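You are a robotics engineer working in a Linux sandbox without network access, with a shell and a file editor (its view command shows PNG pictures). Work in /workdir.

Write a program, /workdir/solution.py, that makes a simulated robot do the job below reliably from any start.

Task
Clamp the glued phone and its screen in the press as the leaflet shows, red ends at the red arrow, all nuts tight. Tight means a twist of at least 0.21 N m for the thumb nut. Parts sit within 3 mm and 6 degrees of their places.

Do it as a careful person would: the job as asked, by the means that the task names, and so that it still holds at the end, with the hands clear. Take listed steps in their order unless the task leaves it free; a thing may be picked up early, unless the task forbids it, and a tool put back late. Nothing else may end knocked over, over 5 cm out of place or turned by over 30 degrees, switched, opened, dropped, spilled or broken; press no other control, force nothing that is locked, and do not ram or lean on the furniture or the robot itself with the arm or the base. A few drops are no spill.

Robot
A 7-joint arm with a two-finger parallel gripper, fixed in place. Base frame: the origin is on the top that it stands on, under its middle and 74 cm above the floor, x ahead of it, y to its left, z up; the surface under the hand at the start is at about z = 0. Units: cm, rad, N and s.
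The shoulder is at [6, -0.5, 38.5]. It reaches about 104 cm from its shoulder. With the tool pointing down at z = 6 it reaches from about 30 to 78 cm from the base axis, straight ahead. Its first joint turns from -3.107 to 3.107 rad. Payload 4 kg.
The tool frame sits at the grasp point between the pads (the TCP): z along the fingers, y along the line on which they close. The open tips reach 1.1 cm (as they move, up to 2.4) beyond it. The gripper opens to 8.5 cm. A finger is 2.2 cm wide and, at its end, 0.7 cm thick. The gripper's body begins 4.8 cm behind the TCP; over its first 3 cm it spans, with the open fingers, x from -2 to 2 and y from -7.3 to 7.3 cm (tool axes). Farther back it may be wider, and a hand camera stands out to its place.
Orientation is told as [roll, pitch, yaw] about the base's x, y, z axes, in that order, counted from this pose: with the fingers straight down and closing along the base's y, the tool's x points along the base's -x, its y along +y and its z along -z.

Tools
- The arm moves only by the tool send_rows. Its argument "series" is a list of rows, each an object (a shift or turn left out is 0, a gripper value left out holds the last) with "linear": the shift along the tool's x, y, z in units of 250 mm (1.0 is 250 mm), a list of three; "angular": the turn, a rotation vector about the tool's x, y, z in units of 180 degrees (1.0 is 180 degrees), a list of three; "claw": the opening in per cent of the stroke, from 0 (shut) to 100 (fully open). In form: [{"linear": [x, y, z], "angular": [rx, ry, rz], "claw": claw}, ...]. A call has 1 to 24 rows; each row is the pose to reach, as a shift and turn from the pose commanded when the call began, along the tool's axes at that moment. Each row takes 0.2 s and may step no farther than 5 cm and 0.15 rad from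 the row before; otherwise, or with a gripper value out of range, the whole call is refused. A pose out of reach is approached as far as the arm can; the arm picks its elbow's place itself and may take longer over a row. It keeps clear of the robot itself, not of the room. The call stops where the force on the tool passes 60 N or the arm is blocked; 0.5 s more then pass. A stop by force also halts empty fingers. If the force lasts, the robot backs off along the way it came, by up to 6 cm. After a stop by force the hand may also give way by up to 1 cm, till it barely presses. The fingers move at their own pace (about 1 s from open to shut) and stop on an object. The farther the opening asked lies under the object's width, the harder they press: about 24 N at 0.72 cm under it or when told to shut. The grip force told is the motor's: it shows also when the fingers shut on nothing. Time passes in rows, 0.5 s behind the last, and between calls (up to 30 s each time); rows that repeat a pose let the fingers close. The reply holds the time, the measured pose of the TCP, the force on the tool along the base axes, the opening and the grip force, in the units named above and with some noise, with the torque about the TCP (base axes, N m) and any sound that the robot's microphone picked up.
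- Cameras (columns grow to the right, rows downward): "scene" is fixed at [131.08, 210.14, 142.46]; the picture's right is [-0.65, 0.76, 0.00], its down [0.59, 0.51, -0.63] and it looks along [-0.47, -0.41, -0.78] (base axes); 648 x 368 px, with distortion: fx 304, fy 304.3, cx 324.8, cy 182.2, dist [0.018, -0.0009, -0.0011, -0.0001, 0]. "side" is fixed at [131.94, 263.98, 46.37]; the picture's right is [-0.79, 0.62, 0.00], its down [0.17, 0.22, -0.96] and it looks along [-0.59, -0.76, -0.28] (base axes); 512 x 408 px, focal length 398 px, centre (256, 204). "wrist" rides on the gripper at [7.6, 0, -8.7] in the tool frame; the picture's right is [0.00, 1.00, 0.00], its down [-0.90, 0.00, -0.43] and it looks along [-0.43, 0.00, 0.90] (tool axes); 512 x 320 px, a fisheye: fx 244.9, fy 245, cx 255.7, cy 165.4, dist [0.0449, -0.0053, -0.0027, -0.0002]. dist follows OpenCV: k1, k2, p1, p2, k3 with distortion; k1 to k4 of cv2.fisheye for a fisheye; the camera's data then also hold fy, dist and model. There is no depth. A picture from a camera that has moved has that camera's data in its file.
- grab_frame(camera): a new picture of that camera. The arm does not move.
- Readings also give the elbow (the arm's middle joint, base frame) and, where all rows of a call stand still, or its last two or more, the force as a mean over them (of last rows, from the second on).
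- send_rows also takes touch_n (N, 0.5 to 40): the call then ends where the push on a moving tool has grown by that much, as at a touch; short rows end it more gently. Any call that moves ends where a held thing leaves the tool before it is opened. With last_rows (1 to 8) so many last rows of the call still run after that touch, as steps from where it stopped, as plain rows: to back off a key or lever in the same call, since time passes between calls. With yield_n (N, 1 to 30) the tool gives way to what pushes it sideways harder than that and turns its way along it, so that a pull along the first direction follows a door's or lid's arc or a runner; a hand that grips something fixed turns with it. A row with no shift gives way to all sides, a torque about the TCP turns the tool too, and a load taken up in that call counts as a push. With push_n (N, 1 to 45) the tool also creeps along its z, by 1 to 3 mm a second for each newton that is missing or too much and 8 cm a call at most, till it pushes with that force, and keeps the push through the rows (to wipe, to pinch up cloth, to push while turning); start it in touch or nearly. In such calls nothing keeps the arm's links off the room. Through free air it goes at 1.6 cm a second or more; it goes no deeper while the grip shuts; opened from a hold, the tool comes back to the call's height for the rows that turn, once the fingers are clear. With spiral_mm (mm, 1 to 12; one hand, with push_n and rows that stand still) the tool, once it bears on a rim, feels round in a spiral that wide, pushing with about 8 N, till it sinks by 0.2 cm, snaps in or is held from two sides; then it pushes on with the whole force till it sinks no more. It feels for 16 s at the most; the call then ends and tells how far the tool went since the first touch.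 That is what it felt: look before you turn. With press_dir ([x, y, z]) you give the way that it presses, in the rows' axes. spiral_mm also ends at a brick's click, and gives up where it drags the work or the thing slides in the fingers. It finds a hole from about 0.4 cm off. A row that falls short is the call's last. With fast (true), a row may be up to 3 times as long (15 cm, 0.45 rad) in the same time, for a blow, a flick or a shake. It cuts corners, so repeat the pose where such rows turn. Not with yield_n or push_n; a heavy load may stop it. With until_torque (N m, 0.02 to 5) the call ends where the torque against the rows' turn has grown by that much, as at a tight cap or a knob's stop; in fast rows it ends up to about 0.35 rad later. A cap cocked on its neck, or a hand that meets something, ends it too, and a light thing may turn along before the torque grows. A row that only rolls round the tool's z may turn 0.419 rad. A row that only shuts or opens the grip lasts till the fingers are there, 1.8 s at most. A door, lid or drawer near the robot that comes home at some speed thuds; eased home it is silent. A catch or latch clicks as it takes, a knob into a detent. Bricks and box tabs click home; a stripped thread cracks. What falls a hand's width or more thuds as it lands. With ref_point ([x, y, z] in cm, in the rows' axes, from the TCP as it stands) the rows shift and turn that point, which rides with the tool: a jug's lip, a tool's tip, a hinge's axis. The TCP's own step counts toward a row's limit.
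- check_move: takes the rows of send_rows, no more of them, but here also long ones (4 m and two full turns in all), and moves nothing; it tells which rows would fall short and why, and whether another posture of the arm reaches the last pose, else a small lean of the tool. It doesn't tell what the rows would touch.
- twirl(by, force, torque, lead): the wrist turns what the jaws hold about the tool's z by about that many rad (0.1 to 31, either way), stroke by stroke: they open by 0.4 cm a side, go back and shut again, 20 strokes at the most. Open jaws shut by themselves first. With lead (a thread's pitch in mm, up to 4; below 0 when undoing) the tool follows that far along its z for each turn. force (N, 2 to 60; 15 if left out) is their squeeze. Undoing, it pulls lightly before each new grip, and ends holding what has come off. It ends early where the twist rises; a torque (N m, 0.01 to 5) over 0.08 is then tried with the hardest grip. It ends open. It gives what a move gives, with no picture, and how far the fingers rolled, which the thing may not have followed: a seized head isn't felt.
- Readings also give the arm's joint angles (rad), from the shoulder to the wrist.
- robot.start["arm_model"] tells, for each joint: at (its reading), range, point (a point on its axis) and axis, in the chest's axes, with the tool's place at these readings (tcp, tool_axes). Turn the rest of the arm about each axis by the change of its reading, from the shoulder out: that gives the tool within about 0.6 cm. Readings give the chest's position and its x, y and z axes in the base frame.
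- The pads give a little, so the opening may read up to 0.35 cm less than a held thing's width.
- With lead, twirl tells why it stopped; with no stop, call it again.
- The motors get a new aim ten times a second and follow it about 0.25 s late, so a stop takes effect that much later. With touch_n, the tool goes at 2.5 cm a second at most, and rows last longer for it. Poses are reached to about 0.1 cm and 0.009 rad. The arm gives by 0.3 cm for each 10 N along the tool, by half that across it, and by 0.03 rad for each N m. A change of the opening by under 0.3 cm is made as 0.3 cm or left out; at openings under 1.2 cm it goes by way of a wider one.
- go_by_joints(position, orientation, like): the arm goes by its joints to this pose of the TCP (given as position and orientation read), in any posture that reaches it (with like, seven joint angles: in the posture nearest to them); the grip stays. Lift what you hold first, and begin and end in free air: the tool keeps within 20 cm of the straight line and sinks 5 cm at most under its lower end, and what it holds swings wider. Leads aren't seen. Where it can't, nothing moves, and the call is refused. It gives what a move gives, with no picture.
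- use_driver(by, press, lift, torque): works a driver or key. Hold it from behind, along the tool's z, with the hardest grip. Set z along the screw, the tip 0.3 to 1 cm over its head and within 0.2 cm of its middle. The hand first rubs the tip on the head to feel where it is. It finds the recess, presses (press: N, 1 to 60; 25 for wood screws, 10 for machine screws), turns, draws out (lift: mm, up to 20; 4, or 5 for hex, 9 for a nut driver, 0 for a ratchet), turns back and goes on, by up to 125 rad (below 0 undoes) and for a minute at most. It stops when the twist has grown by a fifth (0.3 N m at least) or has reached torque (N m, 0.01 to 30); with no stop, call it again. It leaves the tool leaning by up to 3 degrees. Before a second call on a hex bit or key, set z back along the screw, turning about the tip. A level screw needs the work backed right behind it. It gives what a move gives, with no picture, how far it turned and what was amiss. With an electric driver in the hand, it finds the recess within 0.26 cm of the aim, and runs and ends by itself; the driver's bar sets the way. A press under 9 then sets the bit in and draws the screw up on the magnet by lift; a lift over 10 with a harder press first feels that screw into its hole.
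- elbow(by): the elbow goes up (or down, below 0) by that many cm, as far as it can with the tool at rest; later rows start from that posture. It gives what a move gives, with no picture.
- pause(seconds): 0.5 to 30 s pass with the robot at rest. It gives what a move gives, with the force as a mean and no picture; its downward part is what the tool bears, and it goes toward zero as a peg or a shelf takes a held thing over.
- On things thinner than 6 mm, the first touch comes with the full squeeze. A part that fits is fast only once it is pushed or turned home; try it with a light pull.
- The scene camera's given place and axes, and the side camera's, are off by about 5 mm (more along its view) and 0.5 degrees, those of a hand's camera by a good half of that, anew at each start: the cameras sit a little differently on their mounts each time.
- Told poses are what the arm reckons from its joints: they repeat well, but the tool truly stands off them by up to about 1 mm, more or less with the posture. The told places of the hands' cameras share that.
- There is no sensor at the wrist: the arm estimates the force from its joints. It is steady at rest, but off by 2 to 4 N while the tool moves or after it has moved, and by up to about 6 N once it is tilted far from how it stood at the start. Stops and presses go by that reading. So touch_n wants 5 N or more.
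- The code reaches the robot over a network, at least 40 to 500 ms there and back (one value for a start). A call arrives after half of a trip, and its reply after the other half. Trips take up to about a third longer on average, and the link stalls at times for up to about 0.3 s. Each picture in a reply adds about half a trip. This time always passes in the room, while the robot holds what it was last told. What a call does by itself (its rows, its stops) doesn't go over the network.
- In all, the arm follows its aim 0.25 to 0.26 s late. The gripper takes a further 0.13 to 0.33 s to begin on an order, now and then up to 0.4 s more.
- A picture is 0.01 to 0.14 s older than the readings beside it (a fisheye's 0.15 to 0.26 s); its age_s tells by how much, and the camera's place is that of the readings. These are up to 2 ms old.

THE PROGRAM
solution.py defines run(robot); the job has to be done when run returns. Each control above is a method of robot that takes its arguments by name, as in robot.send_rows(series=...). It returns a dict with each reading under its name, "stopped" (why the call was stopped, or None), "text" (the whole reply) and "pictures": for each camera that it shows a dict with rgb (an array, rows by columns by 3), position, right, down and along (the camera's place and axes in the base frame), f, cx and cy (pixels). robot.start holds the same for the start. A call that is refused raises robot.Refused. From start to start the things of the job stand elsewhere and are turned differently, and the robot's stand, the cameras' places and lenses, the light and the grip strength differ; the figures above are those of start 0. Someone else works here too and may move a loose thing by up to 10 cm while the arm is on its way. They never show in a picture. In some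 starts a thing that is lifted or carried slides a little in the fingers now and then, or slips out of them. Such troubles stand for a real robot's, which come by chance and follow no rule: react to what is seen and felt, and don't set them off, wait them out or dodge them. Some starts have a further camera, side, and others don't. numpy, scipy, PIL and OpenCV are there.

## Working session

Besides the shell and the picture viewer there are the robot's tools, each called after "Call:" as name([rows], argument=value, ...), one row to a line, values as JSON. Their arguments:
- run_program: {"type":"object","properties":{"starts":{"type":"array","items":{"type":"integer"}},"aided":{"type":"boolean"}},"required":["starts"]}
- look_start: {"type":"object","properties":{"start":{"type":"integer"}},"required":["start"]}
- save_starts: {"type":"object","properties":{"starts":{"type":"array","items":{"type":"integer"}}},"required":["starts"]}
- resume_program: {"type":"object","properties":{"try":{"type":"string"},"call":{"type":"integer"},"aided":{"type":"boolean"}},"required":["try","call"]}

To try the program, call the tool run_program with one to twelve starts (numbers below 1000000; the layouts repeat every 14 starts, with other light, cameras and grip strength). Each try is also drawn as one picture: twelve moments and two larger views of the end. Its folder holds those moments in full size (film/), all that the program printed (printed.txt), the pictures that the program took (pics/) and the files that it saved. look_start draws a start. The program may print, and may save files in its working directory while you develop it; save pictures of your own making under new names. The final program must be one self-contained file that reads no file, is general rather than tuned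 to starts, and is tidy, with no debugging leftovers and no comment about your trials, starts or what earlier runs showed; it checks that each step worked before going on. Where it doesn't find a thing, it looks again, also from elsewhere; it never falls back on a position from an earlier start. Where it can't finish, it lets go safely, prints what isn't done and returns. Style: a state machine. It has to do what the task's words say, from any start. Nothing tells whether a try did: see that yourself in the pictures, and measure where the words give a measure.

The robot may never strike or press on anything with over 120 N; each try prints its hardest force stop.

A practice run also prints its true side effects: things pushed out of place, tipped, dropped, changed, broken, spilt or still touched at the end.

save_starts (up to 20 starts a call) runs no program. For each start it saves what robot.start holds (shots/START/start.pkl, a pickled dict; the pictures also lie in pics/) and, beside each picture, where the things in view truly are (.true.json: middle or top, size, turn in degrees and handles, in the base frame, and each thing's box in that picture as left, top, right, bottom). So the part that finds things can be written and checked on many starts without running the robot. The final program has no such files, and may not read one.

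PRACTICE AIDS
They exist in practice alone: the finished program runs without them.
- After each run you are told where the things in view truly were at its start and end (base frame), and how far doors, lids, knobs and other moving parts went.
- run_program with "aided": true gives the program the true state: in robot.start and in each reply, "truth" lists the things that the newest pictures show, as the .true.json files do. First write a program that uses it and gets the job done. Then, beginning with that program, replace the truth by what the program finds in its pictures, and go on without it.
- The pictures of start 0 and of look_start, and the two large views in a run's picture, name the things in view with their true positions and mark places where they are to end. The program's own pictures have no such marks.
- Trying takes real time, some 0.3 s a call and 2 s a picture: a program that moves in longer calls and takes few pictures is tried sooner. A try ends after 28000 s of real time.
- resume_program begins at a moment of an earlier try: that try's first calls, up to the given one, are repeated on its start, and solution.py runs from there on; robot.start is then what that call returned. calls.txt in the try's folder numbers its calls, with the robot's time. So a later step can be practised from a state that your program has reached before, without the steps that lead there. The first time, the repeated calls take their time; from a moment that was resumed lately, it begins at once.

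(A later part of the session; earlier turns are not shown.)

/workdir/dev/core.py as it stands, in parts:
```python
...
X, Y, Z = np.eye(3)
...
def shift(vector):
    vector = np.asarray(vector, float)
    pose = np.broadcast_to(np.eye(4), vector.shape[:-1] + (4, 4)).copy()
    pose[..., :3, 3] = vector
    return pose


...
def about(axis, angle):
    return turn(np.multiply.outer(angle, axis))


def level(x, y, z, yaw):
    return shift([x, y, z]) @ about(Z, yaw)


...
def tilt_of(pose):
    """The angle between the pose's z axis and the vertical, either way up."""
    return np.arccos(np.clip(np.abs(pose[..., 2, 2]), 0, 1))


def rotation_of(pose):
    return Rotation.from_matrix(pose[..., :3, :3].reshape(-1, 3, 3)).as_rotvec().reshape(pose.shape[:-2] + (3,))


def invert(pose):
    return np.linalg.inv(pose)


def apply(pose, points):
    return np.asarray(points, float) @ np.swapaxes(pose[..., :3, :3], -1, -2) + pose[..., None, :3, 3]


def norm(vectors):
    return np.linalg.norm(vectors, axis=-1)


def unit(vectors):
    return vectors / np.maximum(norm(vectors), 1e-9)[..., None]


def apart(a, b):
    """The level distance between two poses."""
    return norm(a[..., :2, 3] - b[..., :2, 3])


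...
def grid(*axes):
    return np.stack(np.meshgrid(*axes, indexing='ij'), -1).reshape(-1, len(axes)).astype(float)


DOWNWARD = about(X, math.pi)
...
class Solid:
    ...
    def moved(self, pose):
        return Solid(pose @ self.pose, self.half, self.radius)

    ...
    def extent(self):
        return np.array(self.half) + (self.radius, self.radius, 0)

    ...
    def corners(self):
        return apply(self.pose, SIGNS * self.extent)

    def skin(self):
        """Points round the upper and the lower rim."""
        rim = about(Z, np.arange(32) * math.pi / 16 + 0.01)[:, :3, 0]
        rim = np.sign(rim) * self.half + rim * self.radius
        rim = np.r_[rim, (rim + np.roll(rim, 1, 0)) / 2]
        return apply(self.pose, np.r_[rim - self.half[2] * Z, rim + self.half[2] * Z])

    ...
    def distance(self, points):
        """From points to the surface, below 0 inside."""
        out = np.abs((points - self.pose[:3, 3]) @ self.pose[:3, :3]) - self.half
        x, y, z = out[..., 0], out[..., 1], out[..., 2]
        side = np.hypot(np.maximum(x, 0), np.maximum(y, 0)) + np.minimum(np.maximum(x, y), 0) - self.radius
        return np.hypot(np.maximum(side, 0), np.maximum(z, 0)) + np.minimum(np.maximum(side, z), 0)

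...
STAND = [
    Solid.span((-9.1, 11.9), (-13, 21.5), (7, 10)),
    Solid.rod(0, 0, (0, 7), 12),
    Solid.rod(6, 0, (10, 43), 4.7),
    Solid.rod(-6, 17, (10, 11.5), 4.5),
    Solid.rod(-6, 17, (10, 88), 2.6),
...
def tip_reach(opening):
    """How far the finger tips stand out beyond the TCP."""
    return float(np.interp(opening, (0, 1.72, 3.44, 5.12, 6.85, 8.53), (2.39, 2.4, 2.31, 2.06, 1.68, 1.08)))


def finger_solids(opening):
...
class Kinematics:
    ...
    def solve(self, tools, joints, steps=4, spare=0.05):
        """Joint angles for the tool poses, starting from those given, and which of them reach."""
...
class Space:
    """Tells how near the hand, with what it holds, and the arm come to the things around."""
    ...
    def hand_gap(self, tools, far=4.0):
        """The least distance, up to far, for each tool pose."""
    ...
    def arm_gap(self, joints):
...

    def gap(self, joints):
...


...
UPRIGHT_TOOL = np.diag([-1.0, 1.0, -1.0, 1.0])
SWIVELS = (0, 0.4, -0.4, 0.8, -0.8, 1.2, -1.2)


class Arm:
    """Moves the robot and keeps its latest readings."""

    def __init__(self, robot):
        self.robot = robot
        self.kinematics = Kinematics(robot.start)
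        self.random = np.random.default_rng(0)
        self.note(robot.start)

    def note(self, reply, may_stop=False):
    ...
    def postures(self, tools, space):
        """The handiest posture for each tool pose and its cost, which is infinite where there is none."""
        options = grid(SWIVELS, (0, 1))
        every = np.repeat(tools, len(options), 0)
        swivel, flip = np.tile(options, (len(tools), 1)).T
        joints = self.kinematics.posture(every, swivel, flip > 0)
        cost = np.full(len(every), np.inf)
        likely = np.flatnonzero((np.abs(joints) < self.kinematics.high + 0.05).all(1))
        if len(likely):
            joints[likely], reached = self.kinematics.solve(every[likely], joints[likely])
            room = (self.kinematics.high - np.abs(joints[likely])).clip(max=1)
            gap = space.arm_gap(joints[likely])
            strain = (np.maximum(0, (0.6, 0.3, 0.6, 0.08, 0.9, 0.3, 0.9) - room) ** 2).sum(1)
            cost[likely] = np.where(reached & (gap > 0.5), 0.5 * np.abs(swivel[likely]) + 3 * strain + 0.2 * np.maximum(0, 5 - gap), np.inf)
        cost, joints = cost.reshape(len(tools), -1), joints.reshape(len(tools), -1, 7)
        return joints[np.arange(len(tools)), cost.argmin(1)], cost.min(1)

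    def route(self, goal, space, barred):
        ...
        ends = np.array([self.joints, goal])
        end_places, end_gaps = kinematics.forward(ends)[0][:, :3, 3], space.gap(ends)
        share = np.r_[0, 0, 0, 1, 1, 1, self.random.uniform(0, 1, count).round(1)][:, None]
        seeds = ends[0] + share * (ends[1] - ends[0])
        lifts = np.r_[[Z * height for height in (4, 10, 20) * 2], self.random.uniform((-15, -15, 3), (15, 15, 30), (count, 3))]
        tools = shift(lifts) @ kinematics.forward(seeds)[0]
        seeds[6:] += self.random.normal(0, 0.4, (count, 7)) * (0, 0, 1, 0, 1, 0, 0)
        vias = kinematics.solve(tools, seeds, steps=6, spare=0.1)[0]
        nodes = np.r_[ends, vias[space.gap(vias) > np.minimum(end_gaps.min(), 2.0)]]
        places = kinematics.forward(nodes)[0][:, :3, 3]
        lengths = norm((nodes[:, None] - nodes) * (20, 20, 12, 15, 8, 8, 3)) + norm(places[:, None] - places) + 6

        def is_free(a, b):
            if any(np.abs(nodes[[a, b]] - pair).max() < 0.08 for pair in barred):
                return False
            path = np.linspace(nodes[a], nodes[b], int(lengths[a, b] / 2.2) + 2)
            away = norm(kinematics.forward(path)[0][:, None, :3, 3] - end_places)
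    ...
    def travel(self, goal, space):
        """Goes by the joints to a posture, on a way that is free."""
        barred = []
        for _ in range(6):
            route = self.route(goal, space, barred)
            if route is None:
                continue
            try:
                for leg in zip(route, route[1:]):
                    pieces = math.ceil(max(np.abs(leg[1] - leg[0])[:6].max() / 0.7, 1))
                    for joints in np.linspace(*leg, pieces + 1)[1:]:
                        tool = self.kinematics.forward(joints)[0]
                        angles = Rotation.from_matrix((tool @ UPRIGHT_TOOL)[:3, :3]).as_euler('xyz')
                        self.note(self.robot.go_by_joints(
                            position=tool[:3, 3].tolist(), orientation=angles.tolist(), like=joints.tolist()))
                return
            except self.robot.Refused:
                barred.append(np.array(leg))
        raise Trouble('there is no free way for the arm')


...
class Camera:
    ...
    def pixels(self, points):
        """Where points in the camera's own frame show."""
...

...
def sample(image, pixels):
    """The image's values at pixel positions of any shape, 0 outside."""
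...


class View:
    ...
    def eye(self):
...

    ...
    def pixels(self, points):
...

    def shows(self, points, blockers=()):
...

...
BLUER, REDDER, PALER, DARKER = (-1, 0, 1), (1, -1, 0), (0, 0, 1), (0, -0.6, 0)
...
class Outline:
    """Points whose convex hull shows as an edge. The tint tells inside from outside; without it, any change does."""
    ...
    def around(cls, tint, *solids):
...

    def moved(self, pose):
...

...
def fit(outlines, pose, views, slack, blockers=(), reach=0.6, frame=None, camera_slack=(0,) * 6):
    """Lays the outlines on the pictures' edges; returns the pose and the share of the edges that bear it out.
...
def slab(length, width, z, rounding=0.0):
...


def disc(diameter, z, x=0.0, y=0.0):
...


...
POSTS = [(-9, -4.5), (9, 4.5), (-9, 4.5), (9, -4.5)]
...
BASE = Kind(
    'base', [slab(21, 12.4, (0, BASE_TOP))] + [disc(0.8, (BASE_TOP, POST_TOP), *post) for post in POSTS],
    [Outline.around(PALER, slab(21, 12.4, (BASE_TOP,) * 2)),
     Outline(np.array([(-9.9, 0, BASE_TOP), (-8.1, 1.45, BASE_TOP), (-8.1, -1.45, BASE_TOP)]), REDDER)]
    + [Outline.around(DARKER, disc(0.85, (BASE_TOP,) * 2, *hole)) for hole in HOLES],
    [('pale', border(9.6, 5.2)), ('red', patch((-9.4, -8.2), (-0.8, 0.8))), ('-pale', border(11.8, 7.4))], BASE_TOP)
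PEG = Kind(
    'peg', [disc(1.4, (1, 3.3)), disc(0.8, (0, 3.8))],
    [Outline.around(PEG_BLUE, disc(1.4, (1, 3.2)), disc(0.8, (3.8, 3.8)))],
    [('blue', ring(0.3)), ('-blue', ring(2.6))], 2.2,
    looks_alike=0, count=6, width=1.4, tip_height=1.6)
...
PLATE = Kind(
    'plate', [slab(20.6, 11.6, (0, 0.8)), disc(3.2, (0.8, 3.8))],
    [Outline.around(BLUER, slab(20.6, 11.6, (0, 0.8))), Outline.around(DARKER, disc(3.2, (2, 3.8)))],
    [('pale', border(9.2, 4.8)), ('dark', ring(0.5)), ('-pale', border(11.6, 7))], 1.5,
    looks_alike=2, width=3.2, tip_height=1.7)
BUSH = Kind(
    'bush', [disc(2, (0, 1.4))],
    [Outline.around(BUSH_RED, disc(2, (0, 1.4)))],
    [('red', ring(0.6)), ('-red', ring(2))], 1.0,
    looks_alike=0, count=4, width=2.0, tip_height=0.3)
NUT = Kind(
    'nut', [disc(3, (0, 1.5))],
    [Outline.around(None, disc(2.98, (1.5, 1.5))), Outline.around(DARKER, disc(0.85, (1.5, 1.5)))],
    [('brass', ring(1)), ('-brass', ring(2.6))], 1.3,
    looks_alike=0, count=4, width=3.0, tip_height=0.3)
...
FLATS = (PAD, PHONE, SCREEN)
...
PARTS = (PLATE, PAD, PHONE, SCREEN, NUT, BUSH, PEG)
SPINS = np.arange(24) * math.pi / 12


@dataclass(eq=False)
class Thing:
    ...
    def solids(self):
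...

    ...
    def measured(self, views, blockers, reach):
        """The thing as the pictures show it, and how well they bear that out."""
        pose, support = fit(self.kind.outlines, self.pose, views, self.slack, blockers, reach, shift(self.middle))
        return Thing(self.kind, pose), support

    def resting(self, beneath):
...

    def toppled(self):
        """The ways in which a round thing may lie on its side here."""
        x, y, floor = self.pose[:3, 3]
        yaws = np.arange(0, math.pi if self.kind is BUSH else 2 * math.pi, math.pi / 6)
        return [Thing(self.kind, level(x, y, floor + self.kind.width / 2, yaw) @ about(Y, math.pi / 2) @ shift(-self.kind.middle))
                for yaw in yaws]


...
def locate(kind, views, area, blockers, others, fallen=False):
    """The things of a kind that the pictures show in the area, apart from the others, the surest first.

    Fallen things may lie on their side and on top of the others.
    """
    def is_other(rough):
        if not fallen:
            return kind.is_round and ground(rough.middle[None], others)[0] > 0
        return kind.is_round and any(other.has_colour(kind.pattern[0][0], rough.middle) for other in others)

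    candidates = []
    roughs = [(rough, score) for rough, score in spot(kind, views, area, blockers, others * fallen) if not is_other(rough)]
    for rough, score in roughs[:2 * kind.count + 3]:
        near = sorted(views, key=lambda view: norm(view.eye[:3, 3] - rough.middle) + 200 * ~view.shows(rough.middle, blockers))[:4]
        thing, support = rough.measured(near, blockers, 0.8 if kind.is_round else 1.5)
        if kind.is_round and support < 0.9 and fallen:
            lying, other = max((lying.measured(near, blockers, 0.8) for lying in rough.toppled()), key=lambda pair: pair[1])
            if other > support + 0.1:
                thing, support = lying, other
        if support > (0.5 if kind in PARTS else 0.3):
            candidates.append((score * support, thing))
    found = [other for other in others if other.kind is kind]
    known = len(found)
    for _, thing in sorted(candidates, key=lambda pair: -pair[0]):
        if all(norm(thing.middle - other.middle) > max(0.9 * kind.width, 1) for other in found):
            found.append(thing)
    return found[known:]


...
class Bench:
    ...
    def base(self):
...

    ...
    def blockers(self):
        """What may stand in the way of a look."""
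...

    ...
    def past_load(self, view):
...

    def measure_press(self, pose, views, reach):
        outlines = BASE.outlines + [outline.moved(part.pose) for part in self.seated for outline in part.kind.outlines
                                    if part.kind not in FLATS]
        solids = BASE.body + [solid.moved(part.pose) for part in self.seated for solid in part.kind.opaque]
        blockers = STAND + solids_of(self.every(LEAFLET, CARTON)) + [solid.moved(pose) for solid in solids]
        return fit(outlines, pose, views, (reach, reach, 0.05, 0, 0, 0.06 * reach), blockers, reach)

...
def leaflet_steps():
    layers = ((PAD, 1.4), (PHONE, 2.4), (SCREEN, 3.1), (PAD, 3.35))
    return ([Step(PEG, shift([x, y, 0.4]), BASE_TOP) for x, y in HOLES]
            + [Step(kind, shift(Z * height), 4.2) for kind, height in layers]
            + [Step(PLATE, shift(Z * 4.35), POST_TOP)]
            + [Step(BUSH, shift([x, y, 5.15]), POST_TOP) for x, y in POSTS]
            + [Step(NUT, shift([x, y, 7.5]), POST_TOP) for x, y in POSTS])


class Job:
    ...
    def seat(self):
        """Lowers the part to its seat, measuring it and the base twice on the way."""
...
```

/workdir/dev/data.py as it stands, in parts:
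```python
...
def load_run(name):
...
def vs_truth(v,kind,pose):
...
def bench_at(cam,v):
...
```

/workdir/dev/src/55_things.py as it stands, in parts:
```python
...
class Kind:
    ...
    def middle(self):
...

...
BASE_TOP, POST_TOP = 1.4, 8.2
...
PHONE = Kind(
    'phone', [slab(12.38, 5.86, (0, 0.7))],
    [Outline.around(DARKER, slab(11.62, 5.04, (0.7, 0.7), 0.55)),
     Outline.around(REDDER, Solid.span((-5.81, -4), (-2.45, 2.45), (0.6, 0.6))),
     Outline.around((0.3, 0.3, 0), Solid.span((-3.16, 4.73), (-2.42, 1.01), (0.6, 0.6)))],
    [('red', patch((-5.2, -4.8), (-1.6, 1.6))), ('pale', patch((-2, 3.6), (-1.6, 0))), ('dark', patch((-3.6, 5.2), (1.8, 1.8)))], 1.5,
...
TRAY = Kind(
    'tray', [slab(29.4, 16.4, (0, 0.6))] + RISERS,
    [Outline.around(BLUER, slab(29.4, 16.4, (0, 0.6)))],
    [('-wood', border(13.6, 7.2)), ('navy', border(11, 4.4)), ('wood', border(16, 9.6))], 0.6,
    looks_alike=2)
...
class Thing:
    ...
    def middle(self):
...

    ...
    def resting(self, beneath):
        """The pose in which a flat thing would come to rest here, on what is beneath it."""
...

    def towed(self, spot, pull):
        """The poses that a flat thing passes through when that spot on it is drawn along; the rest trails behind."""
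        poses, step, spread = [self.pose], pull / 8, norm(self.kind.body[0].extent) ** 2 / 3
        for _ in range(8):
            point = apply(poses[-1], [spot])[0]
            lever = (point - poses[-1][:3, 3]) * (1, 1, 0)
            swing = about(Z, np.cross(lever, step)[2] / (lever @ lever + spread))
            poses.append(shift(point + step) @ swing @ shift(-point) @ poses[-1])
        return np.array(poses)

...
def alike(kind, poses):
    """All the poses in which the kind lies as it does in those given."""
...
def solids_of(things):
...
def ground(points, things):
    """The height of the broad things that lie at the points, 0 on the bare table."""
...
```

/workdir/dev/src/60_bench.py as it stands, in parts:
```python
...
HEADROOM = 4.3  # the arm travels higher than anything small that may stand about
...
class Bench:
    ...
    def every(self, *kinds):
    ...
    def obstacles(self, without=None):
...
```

View /workdir/tmp/a.png

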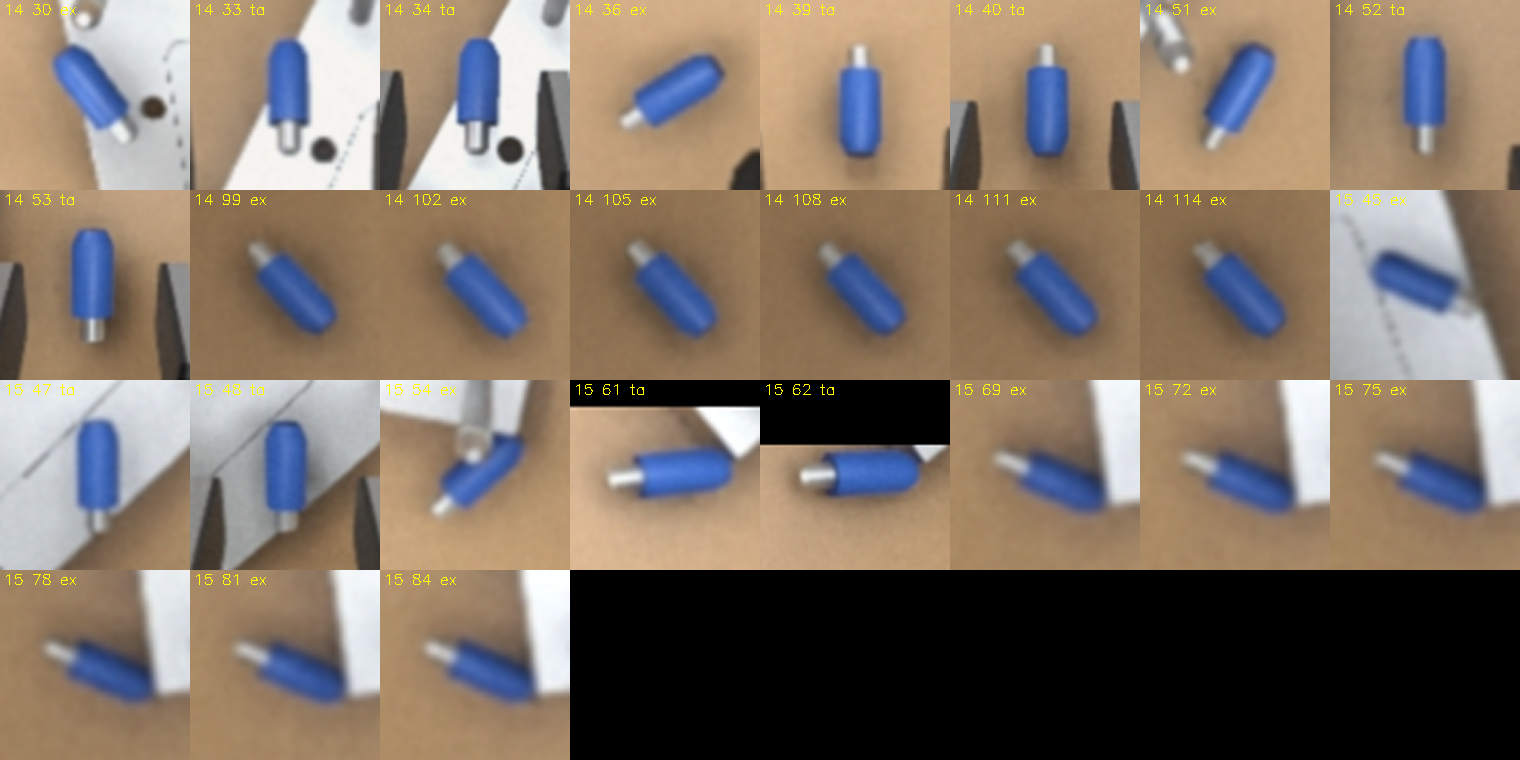

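```bash
cd /workdir && cat > tmp/i.py <<'EOF'
from data import *
PIN=Outline.around(None,disc(0.8,(0,1.0)))
for run in ('016_start14','016_start15'):
    cam,views=load_run(run); seen={}
    for i,v in enumerate(views):
        ts=[t for t in v.truth or [] if t['name']=='stop peg' and t['tilt']>60 and t['centre'][2]<3]
        if not ts or v.state not in('examine','take'): continue
        t=ts[0]; c=np.array(t['centre']); seen[tuple(c)]=seen.get(tuple(c),0)+1
        if not(v.shows(c) and norm(c-v.eye[:3,3])<45) or seen[tuple(c)]>6: continue
        b=bench_at(cam,v); bl=b.blockers()+b.base.solids[1:]
        rough=Thing(PEG,shift(c-0.7*Z)); best,s=max((l.measured([v],bl,0.8) for l in rough.toppled()),key=lambda p:p[1])
        out=[]
        for flip in (0,1):
            pose=best.pose@shift(2.36*Z)@about(X,flip*math.pi)@shift(-2.36*Z); th=Thing(PEG,pose)
            p,s1=fit(PEG.outlines,pose,[v],th.slack,bl,0.4,shift(th.middle))
            _,s2=fit([PIN],p,[v],(0.02,)*3+(0,)*3,bl+[PEG.body[0].moved(p)],0.1)
            pts=apply(p,[(0,y,z) for y in (0,-.9,.9) for z in (0.3,0.6)]); col=sample(v.colours,v.pixels(pts)).reshape(3,2,3).mean(1)
            out.append((round(float(norm((apply(p,[[0,0,1.9]])[0]-c)[:2])),2),round(s1,2),round(s2,2),round(float(min(norm(col[0]-col[1]),norm(col[0]-col[2]))),2)))
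        out.sort(); print(run[-2:],i,v.state[:2],round(float(norm(c-v.eye[:3,3]))),*out)
EOF
./py tmp/i.py
```

```text
14 30 ex 24 (0.05, 1.0, 0.51, 0.24) (0.86, 0.81, 0.0, 0.23)
14 31 ex 33 (0.12, 1.0, 0.0, 0.09) (0.78, 0.84, 0.4, 0.14)
14 32 ex 24 (0.04, 1.0, 1.0, 0.18) (0.91, 0.81, 0.0, 0.1)
14 33 ta 24 (0.04, 0.88, 0.92, 0.23) (0.88, 0.65, 0.0, 0.15)
14 34 ta 18 (0.05, 0.92, 0.82, 0.24) (0.91, 0.7, 0.0, 0.12)
14 36 ex 27 (0.08, 1.0, 0.0, 0.84) (0.98, 0.75, 0.0, 0.12)
14 37 ex 37 (0.19, 1.0, 0.17, 0.6) (1.04, 0.94, 0.0, 0.1)
14 38 ex 24 (0.1, 1.0, 0.0, 0.82) (1.03, 0.78, 0.0, 0.15)
14 39 ta 24 (0.11, 1.0, 0.0, 0.83) (0.98, 0.7, 0.39, 0.24)
14 40 ta 18 (0.11, 1.0, 0.0, 0.77) (1.03, 0.7, 0.24, 0.12)
14 49 ex 24 (0.08, 0.96, 0.71, 0.72) (0.9, 0.74, 0.0, 0.04)
14 50 ex 34 (0.16, 1.0, 0.16, 0.53) (0.82, 0.89, 0.0, 0.04)
14 51 ex 28 (0.09, 1.0, 0.24, 0.54) (0.8, 0.78, 0.0, 0.04)
14 52 ta 24 (0.1, 1.0, 0.0, 0.74) (0.94, 0.81, 0.0, 0.02)
14 53 ta 18 (0.11, 1.0, 0.48, 0.95) (0.88, 0.73, 0.0, 0.04)
14 82 ex 28 (0.09, 1.0, 0.0, 0.5) (0.93, 0.82, 0.0, 0.05)
14 83 ex 36 (0.19, 1.0, 0.5, 0.62) (1.04, 0.83, 0.0, 0.01)
14 99 ex 25 (0.05, 1.0, 0.0, 0.67) (0.91, 0.81, 0.0, 0.06)
14 100 ex 35 (0.13, 1.0, 0.0, 0.57) (1.05, 0.83, 0.0, 0.03)
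15 44 ex 23 (0.06, 0.93, 0.63, 0.09) (0.93, 0.64, 0.0, 0.06)
15 45 ex 34 (0.04, 1.0, 0.0, 0.52) (0.88, 0.89, 0.29, 0.14)
15 46 ex 24 (0.06, 1.0, 0.0, 0.34) (0.78, 0.81, 0.37, 0.19)
15 47 ta 23 (0.07, 1.0, 0.0, 0.06) (0.85, 0.79, 0.0, 0.2)
15 48 ta 17 (0.09, 0.97, 0.61, 0.07) (0.8, 0.74, 0.24, 0.28)
15 54 ex 25 (0.12, 0.9, 0.0, 0.83) (0.87, 0.67, 0.0, 0.26)
15 55 ex 35 (0.12, 0.94, 0.36, 0.73) (0.92, 0.78, 0.0, 0.31)
15 56 ex 25 (0.13, 0.85, 0.0, 0.8) (0.85, 0.69, 0.0, 0.29)
15 61 ta 24 (0.12, 0.85, 0.0, 0.94) (0.93, 0.67, 0.0, 0.37)
15 62 ta 18 (0.13, 0.82, 0.32, 1.05) (0.9, 0.56, 0.0, 0.46)
15 68 ex 25 (0.06, 0.86, 0.0, 0.92) (0.95, 0.64, 0.0, 0.25)
15 69 ex 35 (0.09, 0.94, 0.27, 0.72) (0.99, 0.83, 0.0, 0.39)
15 70 ex 25 (0.13, 0.84, 0.24, 0.92) (0.83, 0.68, 0.0, 0.43)
15 71 ex 25 (0.05, 0.87, 0.0, 0.89) (0.96, 0.64, 0.0, 0.19)
15 72 ex 35 (0.12, 1.0, 0.49, 0.67) (1.08, 0.78, 0.0, 0.3)
15 73 ex 25 (0.12, 0.8, 0.17, 0.84) (0.95, 0.65, 0.0, 0.29)
```

```bash
cd /workdir && cp -r dev/src dev/src_ctx4 && python3 - <<'EOF'
import re
def sub(path, old, new, n=1):
    s=open(path).read(); assert s.count(old)>=1, (path, old); assert n!=1 or s.count(old)==1, (path, old, s.count(old)); open(path,'w').write(s.replace(old,new))
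A='dev/src/30_arm.py'; T='dev/src/55_things.py'; B='dev/src/60_bench.py'; P='dev/src/70_plan.py'
# --- arm: keep off the straight wrist
sub(A,"SWIVELS = (0, 0.4, -0.4, 0.8, -0.8, 1.2, -1.2)\n","SWIVELS = (0, 0.4, -0.4, 0.8, -0.8, 1.2, -1.2)\nLEAST_BEND = 0.22  # the arm does not stop in a posture whose wrist is straighter than this\n")
sub(A,"""            strain = (np.maximum(0, (0.6, 0.3, 0.6, 0.08, 0.9, 0.3, 0.9) - room) ** 2).sum(1)
            cost[likely] = np.where(reached & (gap > 0.5), 0.5 * np.abs(swivel[likely]) + 3 * strain + 0.2 * np.maximum(0, 5 - gap), np.inf)
""","""            strain = 3 * (np.maximum(0, (0.6, 0.3, 0.6, 0.08, 0.9, 0.3, 0.9) - room) ** 2).sum(1) + 0.2 * np.maximum(0, 5 - gap)
            strain += 0.5 * np.abs(swivel[likely]) + 0.5 * flip[likely] + 4 * np.maximum(0, 0.5 - np.abs(joints[likely, 5]))
            cost[likely] = np.where(reached & (gap > 0.5) & is_bent(joints[likely]), strain, np.inf)
""")
sub(A,"class Arm:\n","def is_bent(joints):\n    return np.abs(joints[..., 5]) > LEAST_BEND\n\n\nclass Arm:\n")
sub(A,"vias[space.gap(vias) > np.minimum(end_gaps.min(), 2.0)]]","vias[is_bent(vias) & (space.gap(vias) > min(*end_gaps, 2.0))]]")
sub(A,"""                    for joints in np.linspace(*leg, pieces + 1)[1:]:
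""","""                    for joints in filter(is_bent, np.linspace(*leg, pieces + 1)[1:]):
""")
# --- things
sub(T,"'plate', [slab(20.6, 11.6, (0, 0.8)), disc(3.2, (0.8, 3.8))],\n    [Outline.around(BLUER, slab(20.6, 11.6, (0, 0.8)))","'plate', [slab(20.6, 11.6, (0, 1)), disc(3.2, (1, 3.8))],\n    [Outline.around(BLUER, slab(20.6, 11.6, (0, 1)))")
sub(T,"""        pose, support = fit(self.kind.outlines, self.pose, views, self.slack, blockers, reach, shift(self.middle))
        return Thing(self.kind, pose), support
""","""        def fitted(thing):
            pose, support = fit(self.kind.outlines, thing.pose, views, self.slack, blockers, reach, shift(thing.middle))
            return Thing(self.kind, pose), support

        results = [fitted(self)]
        if self.kind is PEG and self.is_lying:
            results.append(fitted(Thing(PEG, results[0][0].pose @ PEG_END_FOR_END)))
        return max(results, key=lambda result: result[1])
""")
sub(T,"SPINS = np.arange(24) * math.pi / 12\n","SPINS = np.arange(24) * math.pi / 12\nPEG_END_FOR_END = shift(4.72 * Z) @ about(X, math.pi)\n")
sub(T,"""    def toppled(self):
        \"\"\"The ways in which a round thing may lie on its side here.\"\"\"
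        x, y, floor = self.pose[:3, 3]
        yaws = np.arange(0, math.pi if self.kind is BUSH else 2 * math.pi, math.pi / 6)
        return [Thing(self.kind, level(x, y, floor + self.kind.width / 2, yaw) @ about(Y, math.pi / 2) @ shift(-self.kind.middle))
                for yaw in yaws]
""","""    def toppled(self, yaw):
        \"\"\"A round thing that stands here, laid on its side with its top pointing that way.\"\"\"
        x, y, floor = self.pose[:3, 3]
        return Thing(self.kind, level(x, y, floor + self.kind.width / 2, yaw) @ about(Y, math.pi / 2) @ shift(-self.kind.middle))
""")
sub(T,"""            lying, other = max((lying.measured(near, blockers, 0.8) for lying in rough.toppled()), key=lambda pair: pair[1])
""","""            lying, other = max((rough.toppled(yaw).measured(near, blockers, 0.8) for yaw in SPINS[:12:2]), key=lambda pair: pair[1])
""")
# --- bench
sub(B,"""        outlines = BASE.outlines + [outline.moved(part.pose) for part in self.seated for outline in part.kind.outlines
                                    if part.kind not in FLATS]
""","""        covered = any(part.kind is PLATE for part in self.seated)  # the plate dims what is under it
        clear = [part for part in self.seated if part.kind in ((PLATE, BUSH, NUT) if covered else (PEG,))]
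        outlines = BASE.outlines[:1 if covered else None] + [line.moved(part.pose) for part in clear for line in part.kind.outlines]
""")
sub('dev/src/80_job.py',"shift([x, y, 5.15])","shift([x, y, 5.35])")
EOF
python3 dev/build.py dev/trace.py; cat > tmp/g2.py <<'EOF'
from data import *
import core
for run in sys.argv[1:]:
  cam,views=load_run(run); out=[]
  for i,v in enumerate(views):
    if v.state in('seat','confirm','screw','reach') and any(p.kind is PLATE for p in v.seated):
        for p in v.seated:
            if p.kind is BUSH: p.pose[2,3]=5.35
        b=bench_at(cam,v); w=[b.past_load(v)]
        pose,s=b.measure_press(b.base.pose,w,0.5)
        off=[b.measure_press(shift(d)@b.base.pose,w,0.5) for d in ([1.5,0,0],[0,2,0],[-3,3,0])]
        print(i,v.state,f'{s:.2f}',vs_truth(v,BASE,pose),[(round(s2,2),round(float(apart(p2,pose)),1)) for p2,s2 in off])
EOF
./py tmp/g2.py 016_start19 016_start27 | head -60; ./py tmp/g.py 016_start19 "[101,122,132,135]" >/dev/null
```

```text
101 seat 0.93 err [0.05, 0.04, -0.02] yaw 0.5 tilt 0.0/0 z -0.02 [(0.0, 1.4), (0.06, 1.9), (0.07, 4.3)]
102 seat 0.95 err [0.06, 0.05, -0.01] yaw 0.4 tilt 0.0/0 z -0.01 [(0.0, 1.4), (0.06, 2.0), (0.05, 4.0)]
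103 seat 0.62 err [0.05, 0.12, -0.01] yaw 1.1 tilt 0.0/0 z -0.01 [(0.3, 0.9), (0.0, 1.9), (0.06, 4.3)]
104 confirm 0.84 err [0.1, 0.05, 0.03] yaw 0.6 tilt 0.0/0 z 0.03 [(0.0, 1.4), (0.06, 2.1), (0.06, 4.0)]
108 seat 0.82 err [-0.03, 0.09, -0.02] yaw 0.6 tilt 0.0/0 z -0.02 [(0.08, 1.2), (0.14, 1.7), (0.03, 3.9)]
109 seat 0.79 err [-0.02, 0.11, -0.03] yaw 0.6 tilt 0.0/0 z -0.03 [(0.19, 0.7), (0.15, 1.8), (0.04, 4.0)]
110 seat 0.75 err [-0.03, 0.14, -0.01] yaw 0.7 tilt 0.0/0 z -0.01 [(0.05, 1.3), (0.16, 1.8), (0.0, 4.2)]
111 confirm 0.86 err [-0.04, 0.1, -0.04] yaw 0.6 tilt 0.0/0 z -0.04 [(0.18, 0.7), (0.12, 1.8), (0.08, 4.0)]
115 seat 0.78 err [0.02, 0.06, -0.02] yaw 0.6 tilt 0.0/0 z -0.02 [(0.03, 1.4), (0.2, 2.4), (0.0, 4.3)]
116 seat 0.78 err [0.03, 0.08, -0.01] yaw 0.5 tilt 0.0/0 z -0.01 [(0.05, 1.4), (0.2, 2.5), (0.0, 4.3)]
117 seat 0.73 err [0.04, 0.16, -0.0] yaw 0.8 tilt 0.0/0 z -0.00 [(0.06, 1.4), (0.0, 1.9), (0.0, 4.2)]
118 confirm 0.79 err [0.01, 0.1, -0.01] yaw 0.5 tilt 0.0/0 z -0.01 [(0.08, 1.3), (0.2, 2.4), (0.0, 4.2)]
122 seat 0.67 err [0.02, -0.05, 0.03] yaw 0.5 tilt 0.0/0 z 0.03 [(0.1, 1.2), (0.06, 2.6), (0.05, 4.4)]
127 seat 0.72 err [0.01, -0.03, -0.01] yaw 0.5 tilt 0.0/0 z -0.01 [(0.23, 1.4), (0.23, 2.7), (0.0, 4.4)]
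132 seat 0.74 err [-0.03, 0.09, -0.03] yaw 0.5 tilt 0.0/0 z -0.03 [(0.43, 1.3), (0.03, 1.7), (0.06, 4.0)]
133 seat 0.75 err [-0.02, 0.07, -0.05] yaw 0.5 tilt 0.0/0 z -0.05 [(0.43, 1.4), (0.06, 1.5), (0.24, 3.9)]
134 seat 0.51 err [-0.06, -0.01, 0.06] yaw 0.6 tilt 0.0/0 z 0.06 [(0.13, 1.3), (0.05, 1.6), (0.04, 3.9)]
135 confirm 0.69 err [0.02, 0.07, -0.03] yaw 0.5 tilt 0.0/0 z -0.03 [(0.42, 1.3), (0.06, 1.5), (0.24, 3.9)]
92 seat 0.65 err [0.16, 0.12, -0.1] yaw -0.2 tilt 0.0/0 z -0.10 [(0.2, 1.3), (0.19, 2.0), (0.27, 4.3)]
93 seat 0.64 err [0.17, 0.14, -0.09] yaw -0.2 tilt 0.0/0 z -0.09 [(0.17, 1.3), (0.21, 2.0), (0.27, 4.2)]
94 seat 0.62 err [0.15, 0.1, -0.09] yaw -0.2 tilt 0.0/0 z -0.09 [(0.0, 1.5), (0.7, 2.2), (0.0, 4.3)]
95 confirm 0.62 err [0.15, 0.12, -0.09] yaw -0.2 tilt 0.0/0 z -0.09 [(0.13, 1.3), (0.23, 1.8), (0.22, 4.2)]
104 seat 0.63 err [0.01, 0.15, -0.09] yaw -0.2 tilt 0.0/0 z -0.09 [(0.26, 1.5), (0.27, 2.0), (0.0, 4.1)]
109 seat 0.68 err [-0.06, 0.13, -0.08] yaw -0.2 tilt 0.0/0 z -0.08 [(0.0, 1.7), (0.29, 1.7), (0.14, 4.0)]
114 seat 0.77 err [0.03, 0.11, -0.09] yaw -0.1 tilt 0.0/0 z -0.09 [(0.04, 1.7), (0.16, 1.9), (0.0, 4.2)]
115 seat 0.73 err [0.02, 0.12, -0.07] yaw -0.2 tilt 0.0/0 z -0.07 [(0.04, 1.6), (0.15, 1.9), (0.02, 4.0)]
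116 seat 0.54 err [-0.04, 0.16, -0.05] yaw -0.2 tilt 0.0/0 z -0.05 [(0.05, 1.1), (0.05, 2.2), (0.0, 4.2)]
117 confirm 0.72 err [0.03, 0.14, -0.07] yaw -0.3 tilt 0.0/0 z -0.07 [(0.05, 1.1), (0.13, 2.1), (0.0, 4.3)]
121 seat 0.65 err [0.1, 0.03, -0.05] yaw -0.5 tilt 0.0/0 z -0.05 [(0.3, 0.8), (0.03, 2.3), (0.12, 4.3)]
126 seat 0.70 err [0.08, 0.01, -0.07] yaw -0.3 tilt 0.0/0 z -0.07 [(0.05, 1.5), (0.09, 2.0), (0.05, 4.4)]
131 seat 0.80 err [0.12, -0.0, -0.07] yaw -0.3 tilt 0.0/0 z -0.07 [(0.05, 1.3), (0.0, 2.2), (0.12, 4.5)]
136 seat 0.81 err [0.07, -0.02, -0.05] yaw -0.4 tilt 0.0/0 z -0.05 [(0.04, 1.4), (0.05, 2.3), (0.03, 4.3)]
137 seat 0.80 err [0.09, -0.01, -0.07] yaw -0.4 tilt 0.0/0 z -0.07 [(0.04, 1.5), (0.08, 1.7), (0.04, 4.2)]
142 seat 0.77 err [0.08, -0.0, -0.07] yaw -0.2 tilt 0.0/0 z -0.07 [(0.07, 1.4), (0.15, 1.4), (0.19, 4.2)]
143 seat 0.77 err [0.09, -0.01, -0.06] yaw -0.1 tilt 0.0/0 z -0.06 [(0.07, 1.3), (0.13, 1.4), (0.2, 4.2)]
144 seat 0.50 err [0.05, 0.01, -0.08] yaw -0.0 tilt 0.0/0 z -0.08 [(0.21, 0.7), (0.0, 2.0), (0.0, 4.2)]
145 confirm 0.73 err [0.09, 0.0, -0.04] yaw -0.1 tilt 0.0/0 z -0.04 [(0.07, 1.5), (0.1, 1.6), (0.19, 4.3)]
```

```bash
cd /workdir && cat > tmp/g3.py <<'EOF'
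from data import *
import core
POST=lambda x,y,lo:Outline.around(None,disc(0.8,(lo,7.5),x,y),disc(0.3,(8.2,8.2),x,y))
for run in sys.argv[1:]:
  cam,views=load_run(run); res={}
  ref=[bench_at(cam,v).base.pose for v in views if v.state=='seat' and 0<len(v.seated)<9]
  refp=np.median([apply(p,[(x,y,8.2) for x,y in POSTS]) for p in ref],0)
  for i,v in enumerate(views):
    if v.state in('seat','confirm') and any(p.kind is PLATE for p in v.seated) and not(v.state=='seat' and v.tool[2,3]<9):
        for p in v.seated:
            if p.kind is BUSH: p.pose[2,3]=5.35
        b=bench_at(cam,v); w=[b.past_load(v)]; pose=shift([.15,-.15,0])@b.base.pose; nb=sum(p.kind is BUSH for p in b.seated)
        solids = BASE.body + [solid.moved(part.pose) for part in b.seated for solid in part.kind.opaque]
        bl=STAND+[s.moved(pose) for s in solids]
        L=lambda kind,k=None:[l.moved(p.pose) for p in b.seated if p.kind is kind for l in kind.outlines[:k]]
        posts=[POST(x,y,6.8) for x,y in POSTS]
        for name,ol in dict(all=BASE.outlines[:1]+L(PLATE)+L(BUSH),base=BASE.outlines[:1],bush=BASE.outlines[:1]+L(BUSH),posts=BASE.outlines[:1]+L(BUSH)+posts).items():
            p,s=fit(ol,pose,w,(.5,.5,.05,0,0,.03),bl,0.5); k=min(nb,3)
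            e=apply(p,[(*POSTS[k],8.2)])[0]-refp[k]
            res.setdefault(name,[]).append((s,norm(e[:2])))
  for name,r in res.items(): r=np.array(r); print(run,name,'s',np.sort(r[:,0]).round(2)[[0,1,2,len(r)//2]],'err',np.sort(r[:,1]).round(2)[[len(r)//2,-3,-2,-1]])
EOF
./py tmp/g3.py 016_start19 016_start27
```

```text
016_start19 all s [0.65 0.68 0.7  0.79] err [0.06 0.1  0.13 0.13]
016_start19 base s [0.7  0.71 0.72 0.92] err [0.03 0.06 0.09 0.09]
016_start19 bush s [0.78 0.79 0.82 0.92] err [0.03 0.04 0.09 0.1 ]
016_start19 posts s [0.79 0.79 0.8  0.88] err [0.03 0.05 0.09 0.1 ]
016_start27 all s [0.64 0.64 0.65 0.72] err [0.1  0.13 0.14 0.15]
016_start27 base s [0.5  0.56 0.71 0.86] err [0.11 0.15 0.17 0.29]
016_start27 bush s [0.69 0.69 0.74 0.84] err [0.1  0.13 0.14 0.15]
016_start27 posts s [0.69 0.69 0.71 0.82] err [0.1  0.13 0.14 0.15]
```

```bash
cd /workdir && python3 - <<'EOF'
def sub(path, old, new, n=1):
    s=open(path).read(); assert s.count(old)>=1, (path, old); assert n!=1 or s.count(old)==1, (path, old, s.count(old)); open(path,'w').write(s.replace(old,new))
B='dev/src/60_bench.py'
sub(B,"""        clear = [part for part in self.seated if part.kind in ((PLATE, BUSH, NUT) if covered else (PEG,))]
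        outlines = BASE.outlines[:1 if covered else None] + [line.moved(part.pose) for part in clear for line in part.kind.outlines]
""","""        marks = [part.kind.outlines[0].moved(part.pose) for part in self.seated if part.kind in ((BUSH, NUT) if covered else (PEG,))]
        outlines = (BASE.outlines[:1] if covered else BASE.outlines) + marks
""")
EOF
cat > dev/src/70_plan.py <<'EOF'
# ---------------------------------------------------------------------------- choosing grasps

LEANS = np.radians(np.arange(-60, 61, 12))
SLIGHT_LEANS = np.radians([-8, -6, -4, -2, 2, 4, 6, 8])  # for a nut whose post the upright hand does not reach
LOOK_BACK = 11  # so far before a grasp the hand stops for its first picture
OPEN_BY = (1.9, 0.9)  # so much wider than a part the fingers open: where there is room, and where there is not
RELEASE_BY = 0.9
PARKING_COST = 10.0
HANDY = 48  # the arm works best this far from its shoulder


def ways_out(tools):
    """Straight ways to a part and away with it: between the hand's axis and the vertical, or bent away from the stand."""
    back = -tools[:, :3, 2]
    places, plate = tools[:, :2, 3], STAND[0].corners()[:, :2]
    away = np.c_[unit(places - np.clip(places, plate.min(0) + 2, plate.max(0) - 2)), np.zeros(len(tools))]
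    return LOOK_BACK * unit(np.array([unit(back + Z), back, unit(back + Z) + 0.5 * away, back + 0.5 * away]))


def leaning(opening, leans):
    """Tool poses whose fingers close on the z axis with their lowest corner at z = 0."""
    across = -1.1 * np.clip(leans / 0.8, -1, 1)
    rise = (1.1 - np.abs(across)) * np.abs(np.sin(leans))
    tips = np.outer(across, X) + tip_reach(opening) * Z
    return shift(np.outer(rise, Z)) @ DOWNWARD @ about(Y, leans) @ shift(-tips)


def grasps(thing):
    """Tool poses that grip the thing as it lies, and how awkward each is."""
    kind, stance = thing.kind, thing.pose @ shift(Z * thing.kind.tip_height)
    spins, offsets, leans = SPINS, (0,), np.r_[LEANS, SLIGHT_LEANS] if kind is NUT else LEANS
    if kind in FLATS:
        spins, offsets, leans = (0, math.pi), (0, -1.5, 1.5, -3, 3, -4.5, 4.5), LEANS[1:-1]
    elif thing.is_lying:
        stance = level(*thing.middle[:2], thing.underside + 0.15, math.atan2(thing.pose[1, 2], thing.pose[0, 2]))
        spins, offsets = (0, math.pi), (0.7, 0, -0.7) if kind is PEG else (0, -0.4, 0.4)
    spin, offset, lean = grid(spins, offsets, leans).T
    tools = stance @ shift(np.outer(offset, X)) @ about(Z, spin) @ leaning(kind.width, lean)
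    return tools, 0.6 * np.abs(offset - offsets[0]) + 3 * lean ** 2


@dataclass
class Move:
    """A tool pose to work at, the way from there to where the hand comes from, and the posture at that place."""
    cost: float = np.inf
    tool: np.ndarray = None
    way: np.ndarray = None
    joints: np.ndarray = None
    opening: float = 0.0
    pull: np.ndarray = None  # for drawing a part along

    def __bool__(self):
        return self.tool is not None


def cheapest(moves):
    return min(moves, key=lambda move: move.cost, default=Move())


class Planner:
    """Weighs up the ways to take a part and to set it down."""

    def __init__(self, arm, bench):
        self.arm, self.bench = arm, bench
        self.failed = []  # tool poses at which the work went wrong

    def rate(self, tools, ways, extra, opening, floor, thing=None):
        """Those of the tool poses that the hand can get to on one of the ways, the cheapest first.

        The finger tips may go down to the floor, and so are not kept off what lies lower. The thing
        is what they go for: it is not in their way, but has to get clear of the stand itself.
        """
        kinematics = self.arm.kinematics
        extra = extra + np.zeros(len(tools))
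        for tool in self.failed:
            extra += 4 * (norm(tools[:, :3, 3] - tool[:3, 3]) + 3 * norm(rotation_of(invert(tool) @ tools)) < 1.4)
        space = Space(kinematics, [solid for solid in self.bench.obstacles(thing) if solid.top > floor + 0.3], opening)
        body = np.vstack([solid.corners() for solid in space.hand[4:]])
        lowest = (tools[:, 2, :3] @ body.T).min(1) + tools[:, 2, 3]
        index = np.flatnonzero(np.isfinite(extra) & (lowest > floor + 1.2) & (tools[:, 2, 2] < -0.4))
        if not len(index):
            return []
        joints, costs = self.arm.postures(tools[index], space)
        moves, left = [], np.isfinite(costs)
        for number, way in enumerate(np.broadcast_to(ways, (len(ways), len(tools), 3))[:, index]):
            chosen = np.flatnonzero(left)
            if not len(chosen):
                break
            shifts = shift(np.multiply.outer((0, 0.12, 0.3, 0.45, 0.65, 1), way[chosen]))
            gap = np.min([space.hand_gap(moved @ tools[index[chosen]], 2.0) for moved in shifts], axis=0)
            if thing and opening:
                gap = np.minimum(gap, STAND[0].distance(apply(shifts, thing.solids[0].skin())).min((0, 2), initial=2.0))
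            starts, reached = kinematics.solve(shifts[-1] @ tools[index[chosen]], joints[chosen], steps=6)
            fine = reached & is_bent(starts) & (gap > 0.2) & (space.arm_gap(starts) > 0.5)
            total = costs[chosen] + extra[index[chosen]] + 2 * np.maximum(0, 1.5 - gap) ** 2 + 0.1 * number
            moves += [Move(total[i], tools[index[chosen[i]]], way[chosen[i]], starts[i], opening) for i in np.flatnonzero(fine)]
            left[chosen[fine & (gap > 1)]] = False
        return sorted(moves, key=lambda move: move.cost)

    def placing(self, held, goals, height, drop, extra=0.0, thing=None):
        """The best way to set the held part down on one of the goals, coming from where its underside is that high.

        Where the finger tips stand out below the part, it may be let go above the goal by up to the drop.
        """
        kind = held.kind
        tools, floor = goals @ invert(held.pose), Thing(kind, goals[0]).underside
        tips = np.vstack([solid.corners() for solid in finger_solids(kind.width)[:2]])
        lifts = np.clip(floor - 0.1 - (tools[:, 2, :3] @ tips.T).min(1) - tools[:, 2, 3], 0, None)
        extra = extra + 3 * tilt_of(tools) ** 2 + np.where(lifts < drop, 2 * lifts, np.inf)
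        ways = np.outer(height - floor - lifts, Z)[None]
        return cheapest(self.rate(shift(np.outer(lifts, Z)) @ tools, ways, extra, kind.width + RELEASE_BY, floor, thing))

    def seating(self, held, seat, thing=None):
        """The best way to bring the held part to its seat. A nut needs a hand that is about upright, to be turned."""
        goals = alike(held.kind, self.bench.base.pose @ seat)
        tilts = tilt_of(goals @ invert(held.pose)) * (held.kind is NUT)
        extra = np.where(tilts < 0.17, 15 * tilts, np.inf)
        return self.placing(held, goals, POST_TOP + 1.6, 1.2 if held.kind is BUSH else 0.3, extra, thing)

    def parking(self, held, seat):
        """The best way to set the held part down on a free spot of the table, from where it can be taken to its seat.

        A round part that cannot be stood up is laid down with its top toward the robot.
        """
        kind, table = held.kind, self.bench.table
        radius, azimuth = grid(np.arange(34, 67, 2), np.arange(-1.8, 1.8, 0.05)).T
        spots = self.arm.kinematics.shoulder * (1, 1, 0) + radius[:, None] * about(Z, azimuth)[:, :3, 0]
        room = np.min([solid.distance(spots + 0.5 * Z) for solid in self.bench.obstacles()], axis=0)
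        edge = (table.extent[:2] - np.abs(apply(invert(table.pose), spots)[:, :2])).min(1)
        room = np.minimum(room, edge - 3) - max(norm(kind.body[0].extent[:2]), 2.5)
        costs = np.where(room > 0.8, 0.04 * norm(spots - self.arm.pose[:3, 3]) + 0.4 * np.maximum(0, 4 - room), np.inf)
        best = Move()
        for _ in range(10):
            index = costs.argmin()
            if costs[index] >= best.cost or best.cost < PARKING_COST:
                break
            standing = Thing(kind, shift(spots[index]))
            choices = [standing.pose @ about(Z, SPINS)]
            if kind.is_round:
                lying = [standing.toppled(azimuth[index] + math.pi + swing).pose for swing in (-0.6, -0.3, 0, 0.3, 0.6)]
                choices = [alike(kind, standing.pose), alike(kind, lying)]
            move = next(filter(None, (self.placing(held, goals, HEADROOM + 2.2, 2.0, costs[index]) for goals in choices)), Move())
            if move:
                move.cost = move.cost / 3 + min(self.picking(Thing(kind, move.tool @ held.pose).on_table(), seat).cost, 40)
            best = cheapest([best, move])
            costs[norm(spots - spots[index]) < 6] = np.inf
        return best

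    def picks(self, thing, without):
        """The ways to grip the thing, the cheapest first."""
        tools, awkward = grasps(thing)
        moves = []
        for spare, extra in zip(OPEN_BY, (0, 1.5)):
            if cheapest(moves).cost > extra:
                moves += self.rate(tools, ways_out(tools), awkward + extra, thing.kind.width + spare, thing.underside, without)
        return sorted(moves, key=lambda move: move.cost)

    def picking(self, thing, seat):
        """The best way to take the thing, counting what it then costs to seat it or, failing that, to park it."""
        best, weighed = Move(), []
        for pick in self.picks(thing, thing):
            held = Thing(thing.kind, invert(pick.tool) @ thing.pose)
            axis = held.pose[:3, 2] if thing.kind.is_round else held.pose[:3]
            if pick.cost < best.cost and not any(np.allclose(axis, other, atol=0.01) for other in weighed):
                weighed.append(axis)
                if seat is not None:
                    upright = abs(held.pose[2, 2]) if thing.kind in (BUSH, NUT) else -held.pose[2, 2]
                    pick.cost += min(self.seating(held, seat, thing).cost, PARKING_COST + 6 * (upright < 0.55))
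                best = cheapest([best, pick])
        return best

    def first_to_pull(self, moves, pull, thing):
        """The first of these moves from which the hand can go on along the pull."""
        for move in moves[:6]:
            along = shift(np.outer((0.33, 0.67, 1), pull)) @ move.tool
            if len(self.rate(along, move.way[None], 0, move.opening, thing.underside, thing)) == 3:
                move.pull = pull
                return move
        return Move()

    def tows(self, thing):
        """Spots on a flat thing and pulls to draw them along by, the most promising first."""
        others = [other for other in self.bench.things + self.bench.stack if other is not thing]
        trays = self.bench.every(TRAY)
        solids = [STAND[1]] + solids_of([other for other in others if other not in trays])
        body, options = thing.kind.body[0], []
        for along, heading, length in grid((-2.4, 0, 4) if thing.kind is PHONE else (-4.6, 0, 4.6), SPINS[::2], (4.5, 8)):
            spot = np.array([along, -0.7 * (thing.kind is PHONE), body.top])  # on the phone's battery, clear of the glue
            pull = length * about(Z, heading)[:3, 0]
            poses = thing.towed(spot, pull)
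            rims = apply(poses[1:], body.skin()[:64]).reshape(-1, 3)
            room = min(min(solid.distance(rims * (1, 1, 0) + Z).min() for solid in solids), 2)
            if room < 0.3 or self.bench.table.distance(rims * (1, 1, 0)).max() > 0.1:
                continue
            climb = (ground(rims, trays) - rims[:, 2]).max()
            on_tray = (ground(apply(poses, [spot])[:, 0], trays) > 0).mean()
            end = Thing(thing.kind, Thing(thing.kind, poses[-1]).resting(trays))
            cost = min(cheapest(self.picks(end, thing)).cost, 15) + 0.2 * abs(self.arm.radius(end.middle) - HANDY) + 0.2 * length
            options.append((cost + 3 * max(climb, 0) + 2 * on_tray - room, spot, pull))
        return [option[1:] for option in sorted(options, key=lambda option: option[0])]

    def towing(self, thing):
        """The best way to draw a flat thing, with the shut finger tips on top of it, to where it can be taken."""
        spin, lean = grid(SPINS, LEANS).T
        for spot, pull in self.tows(thing):
            tools = shift(apply(thing.pose, [spot])[0]) @ about(Z, spin) @ leaning(0, lean)
            moves = self.rate(tools, ways_out(tools), 3 * lean ** 2, 0, thing.underside, thing)
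            if move := self.first_to_pull(moves, pull, thing):
                return move
        return Move()

    def nudging(self, thing):
        """The best way to get the finger tips round a round thing, however it lies, and slide it into the open."""
        floor = thing.underside
        opening = 2 * norm(np.vstack([solid.skin() for solid in thing.solids]) - thing.middle).max() + 0.7
        spin, aside, lean = grid(SPINS, (0, -0.7, 0.7), LEANS[1:-1]).T
        tools = level(*thing.middle[:2], floor + 0.2, 0) @ about(Z, spin) @ shift(np.outer(aside, X)) @ leaning(thing.kind.width, lean)
        moves = self.rate(tools, ways_out(tools), 3 * lean ** 2 + np.abs(aside), opening, floor, thing)
        pulls = 3.5 * about(Z, SPINS)[:, :3, 0]
        solids = [solid for solid in self.bench.obstacles(thing) if solid.top > floor + 0.3]
        room = np.min([solid.distance(thing.middle + np.multiply.outer((0.4, 1), pulls)) for solid in solids], axis=0).sum(0)
        return next(filter(None, (self.first_to_pull(moves, pull, thing) for pull in pulls[np.argsort(-room)[:8]])), Move())

    def turning(self, nut):
        """The best way to bring the fingers round a nut that sits on its post."""
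        spin, lean = grid(SPINS, np.r_[0, SLIGHT_LEANS]).T
        tools = nut.pose @ shift(Z * NUT.tip_height) @ about(Z, spin) @ leaning(NUT.width, lean)
        return cheapest(self.rate(tools, 4 * Z[None], 15 * np.abs(lean), NUT.width + 1.2, POST_TOP))

EOF
python3 - <<'EOF'
def sub(path, old, new, n=1):
    s=open(path).read(); assert s.count(old)>=1, (path, old); assert n!=1 or s.count(old)==1, (path, old, s.count(old)); open(path,'w').write(s.replace(old,new))
sub('/workdir/dev/src/55_things.py',"""    def towed(self""","""    def on_table(self):
        return Thing(self.kind, shift(-self.underside * Z) @ self.pose)

    def towed(self""")
EOF
```

```text
(no output)
```

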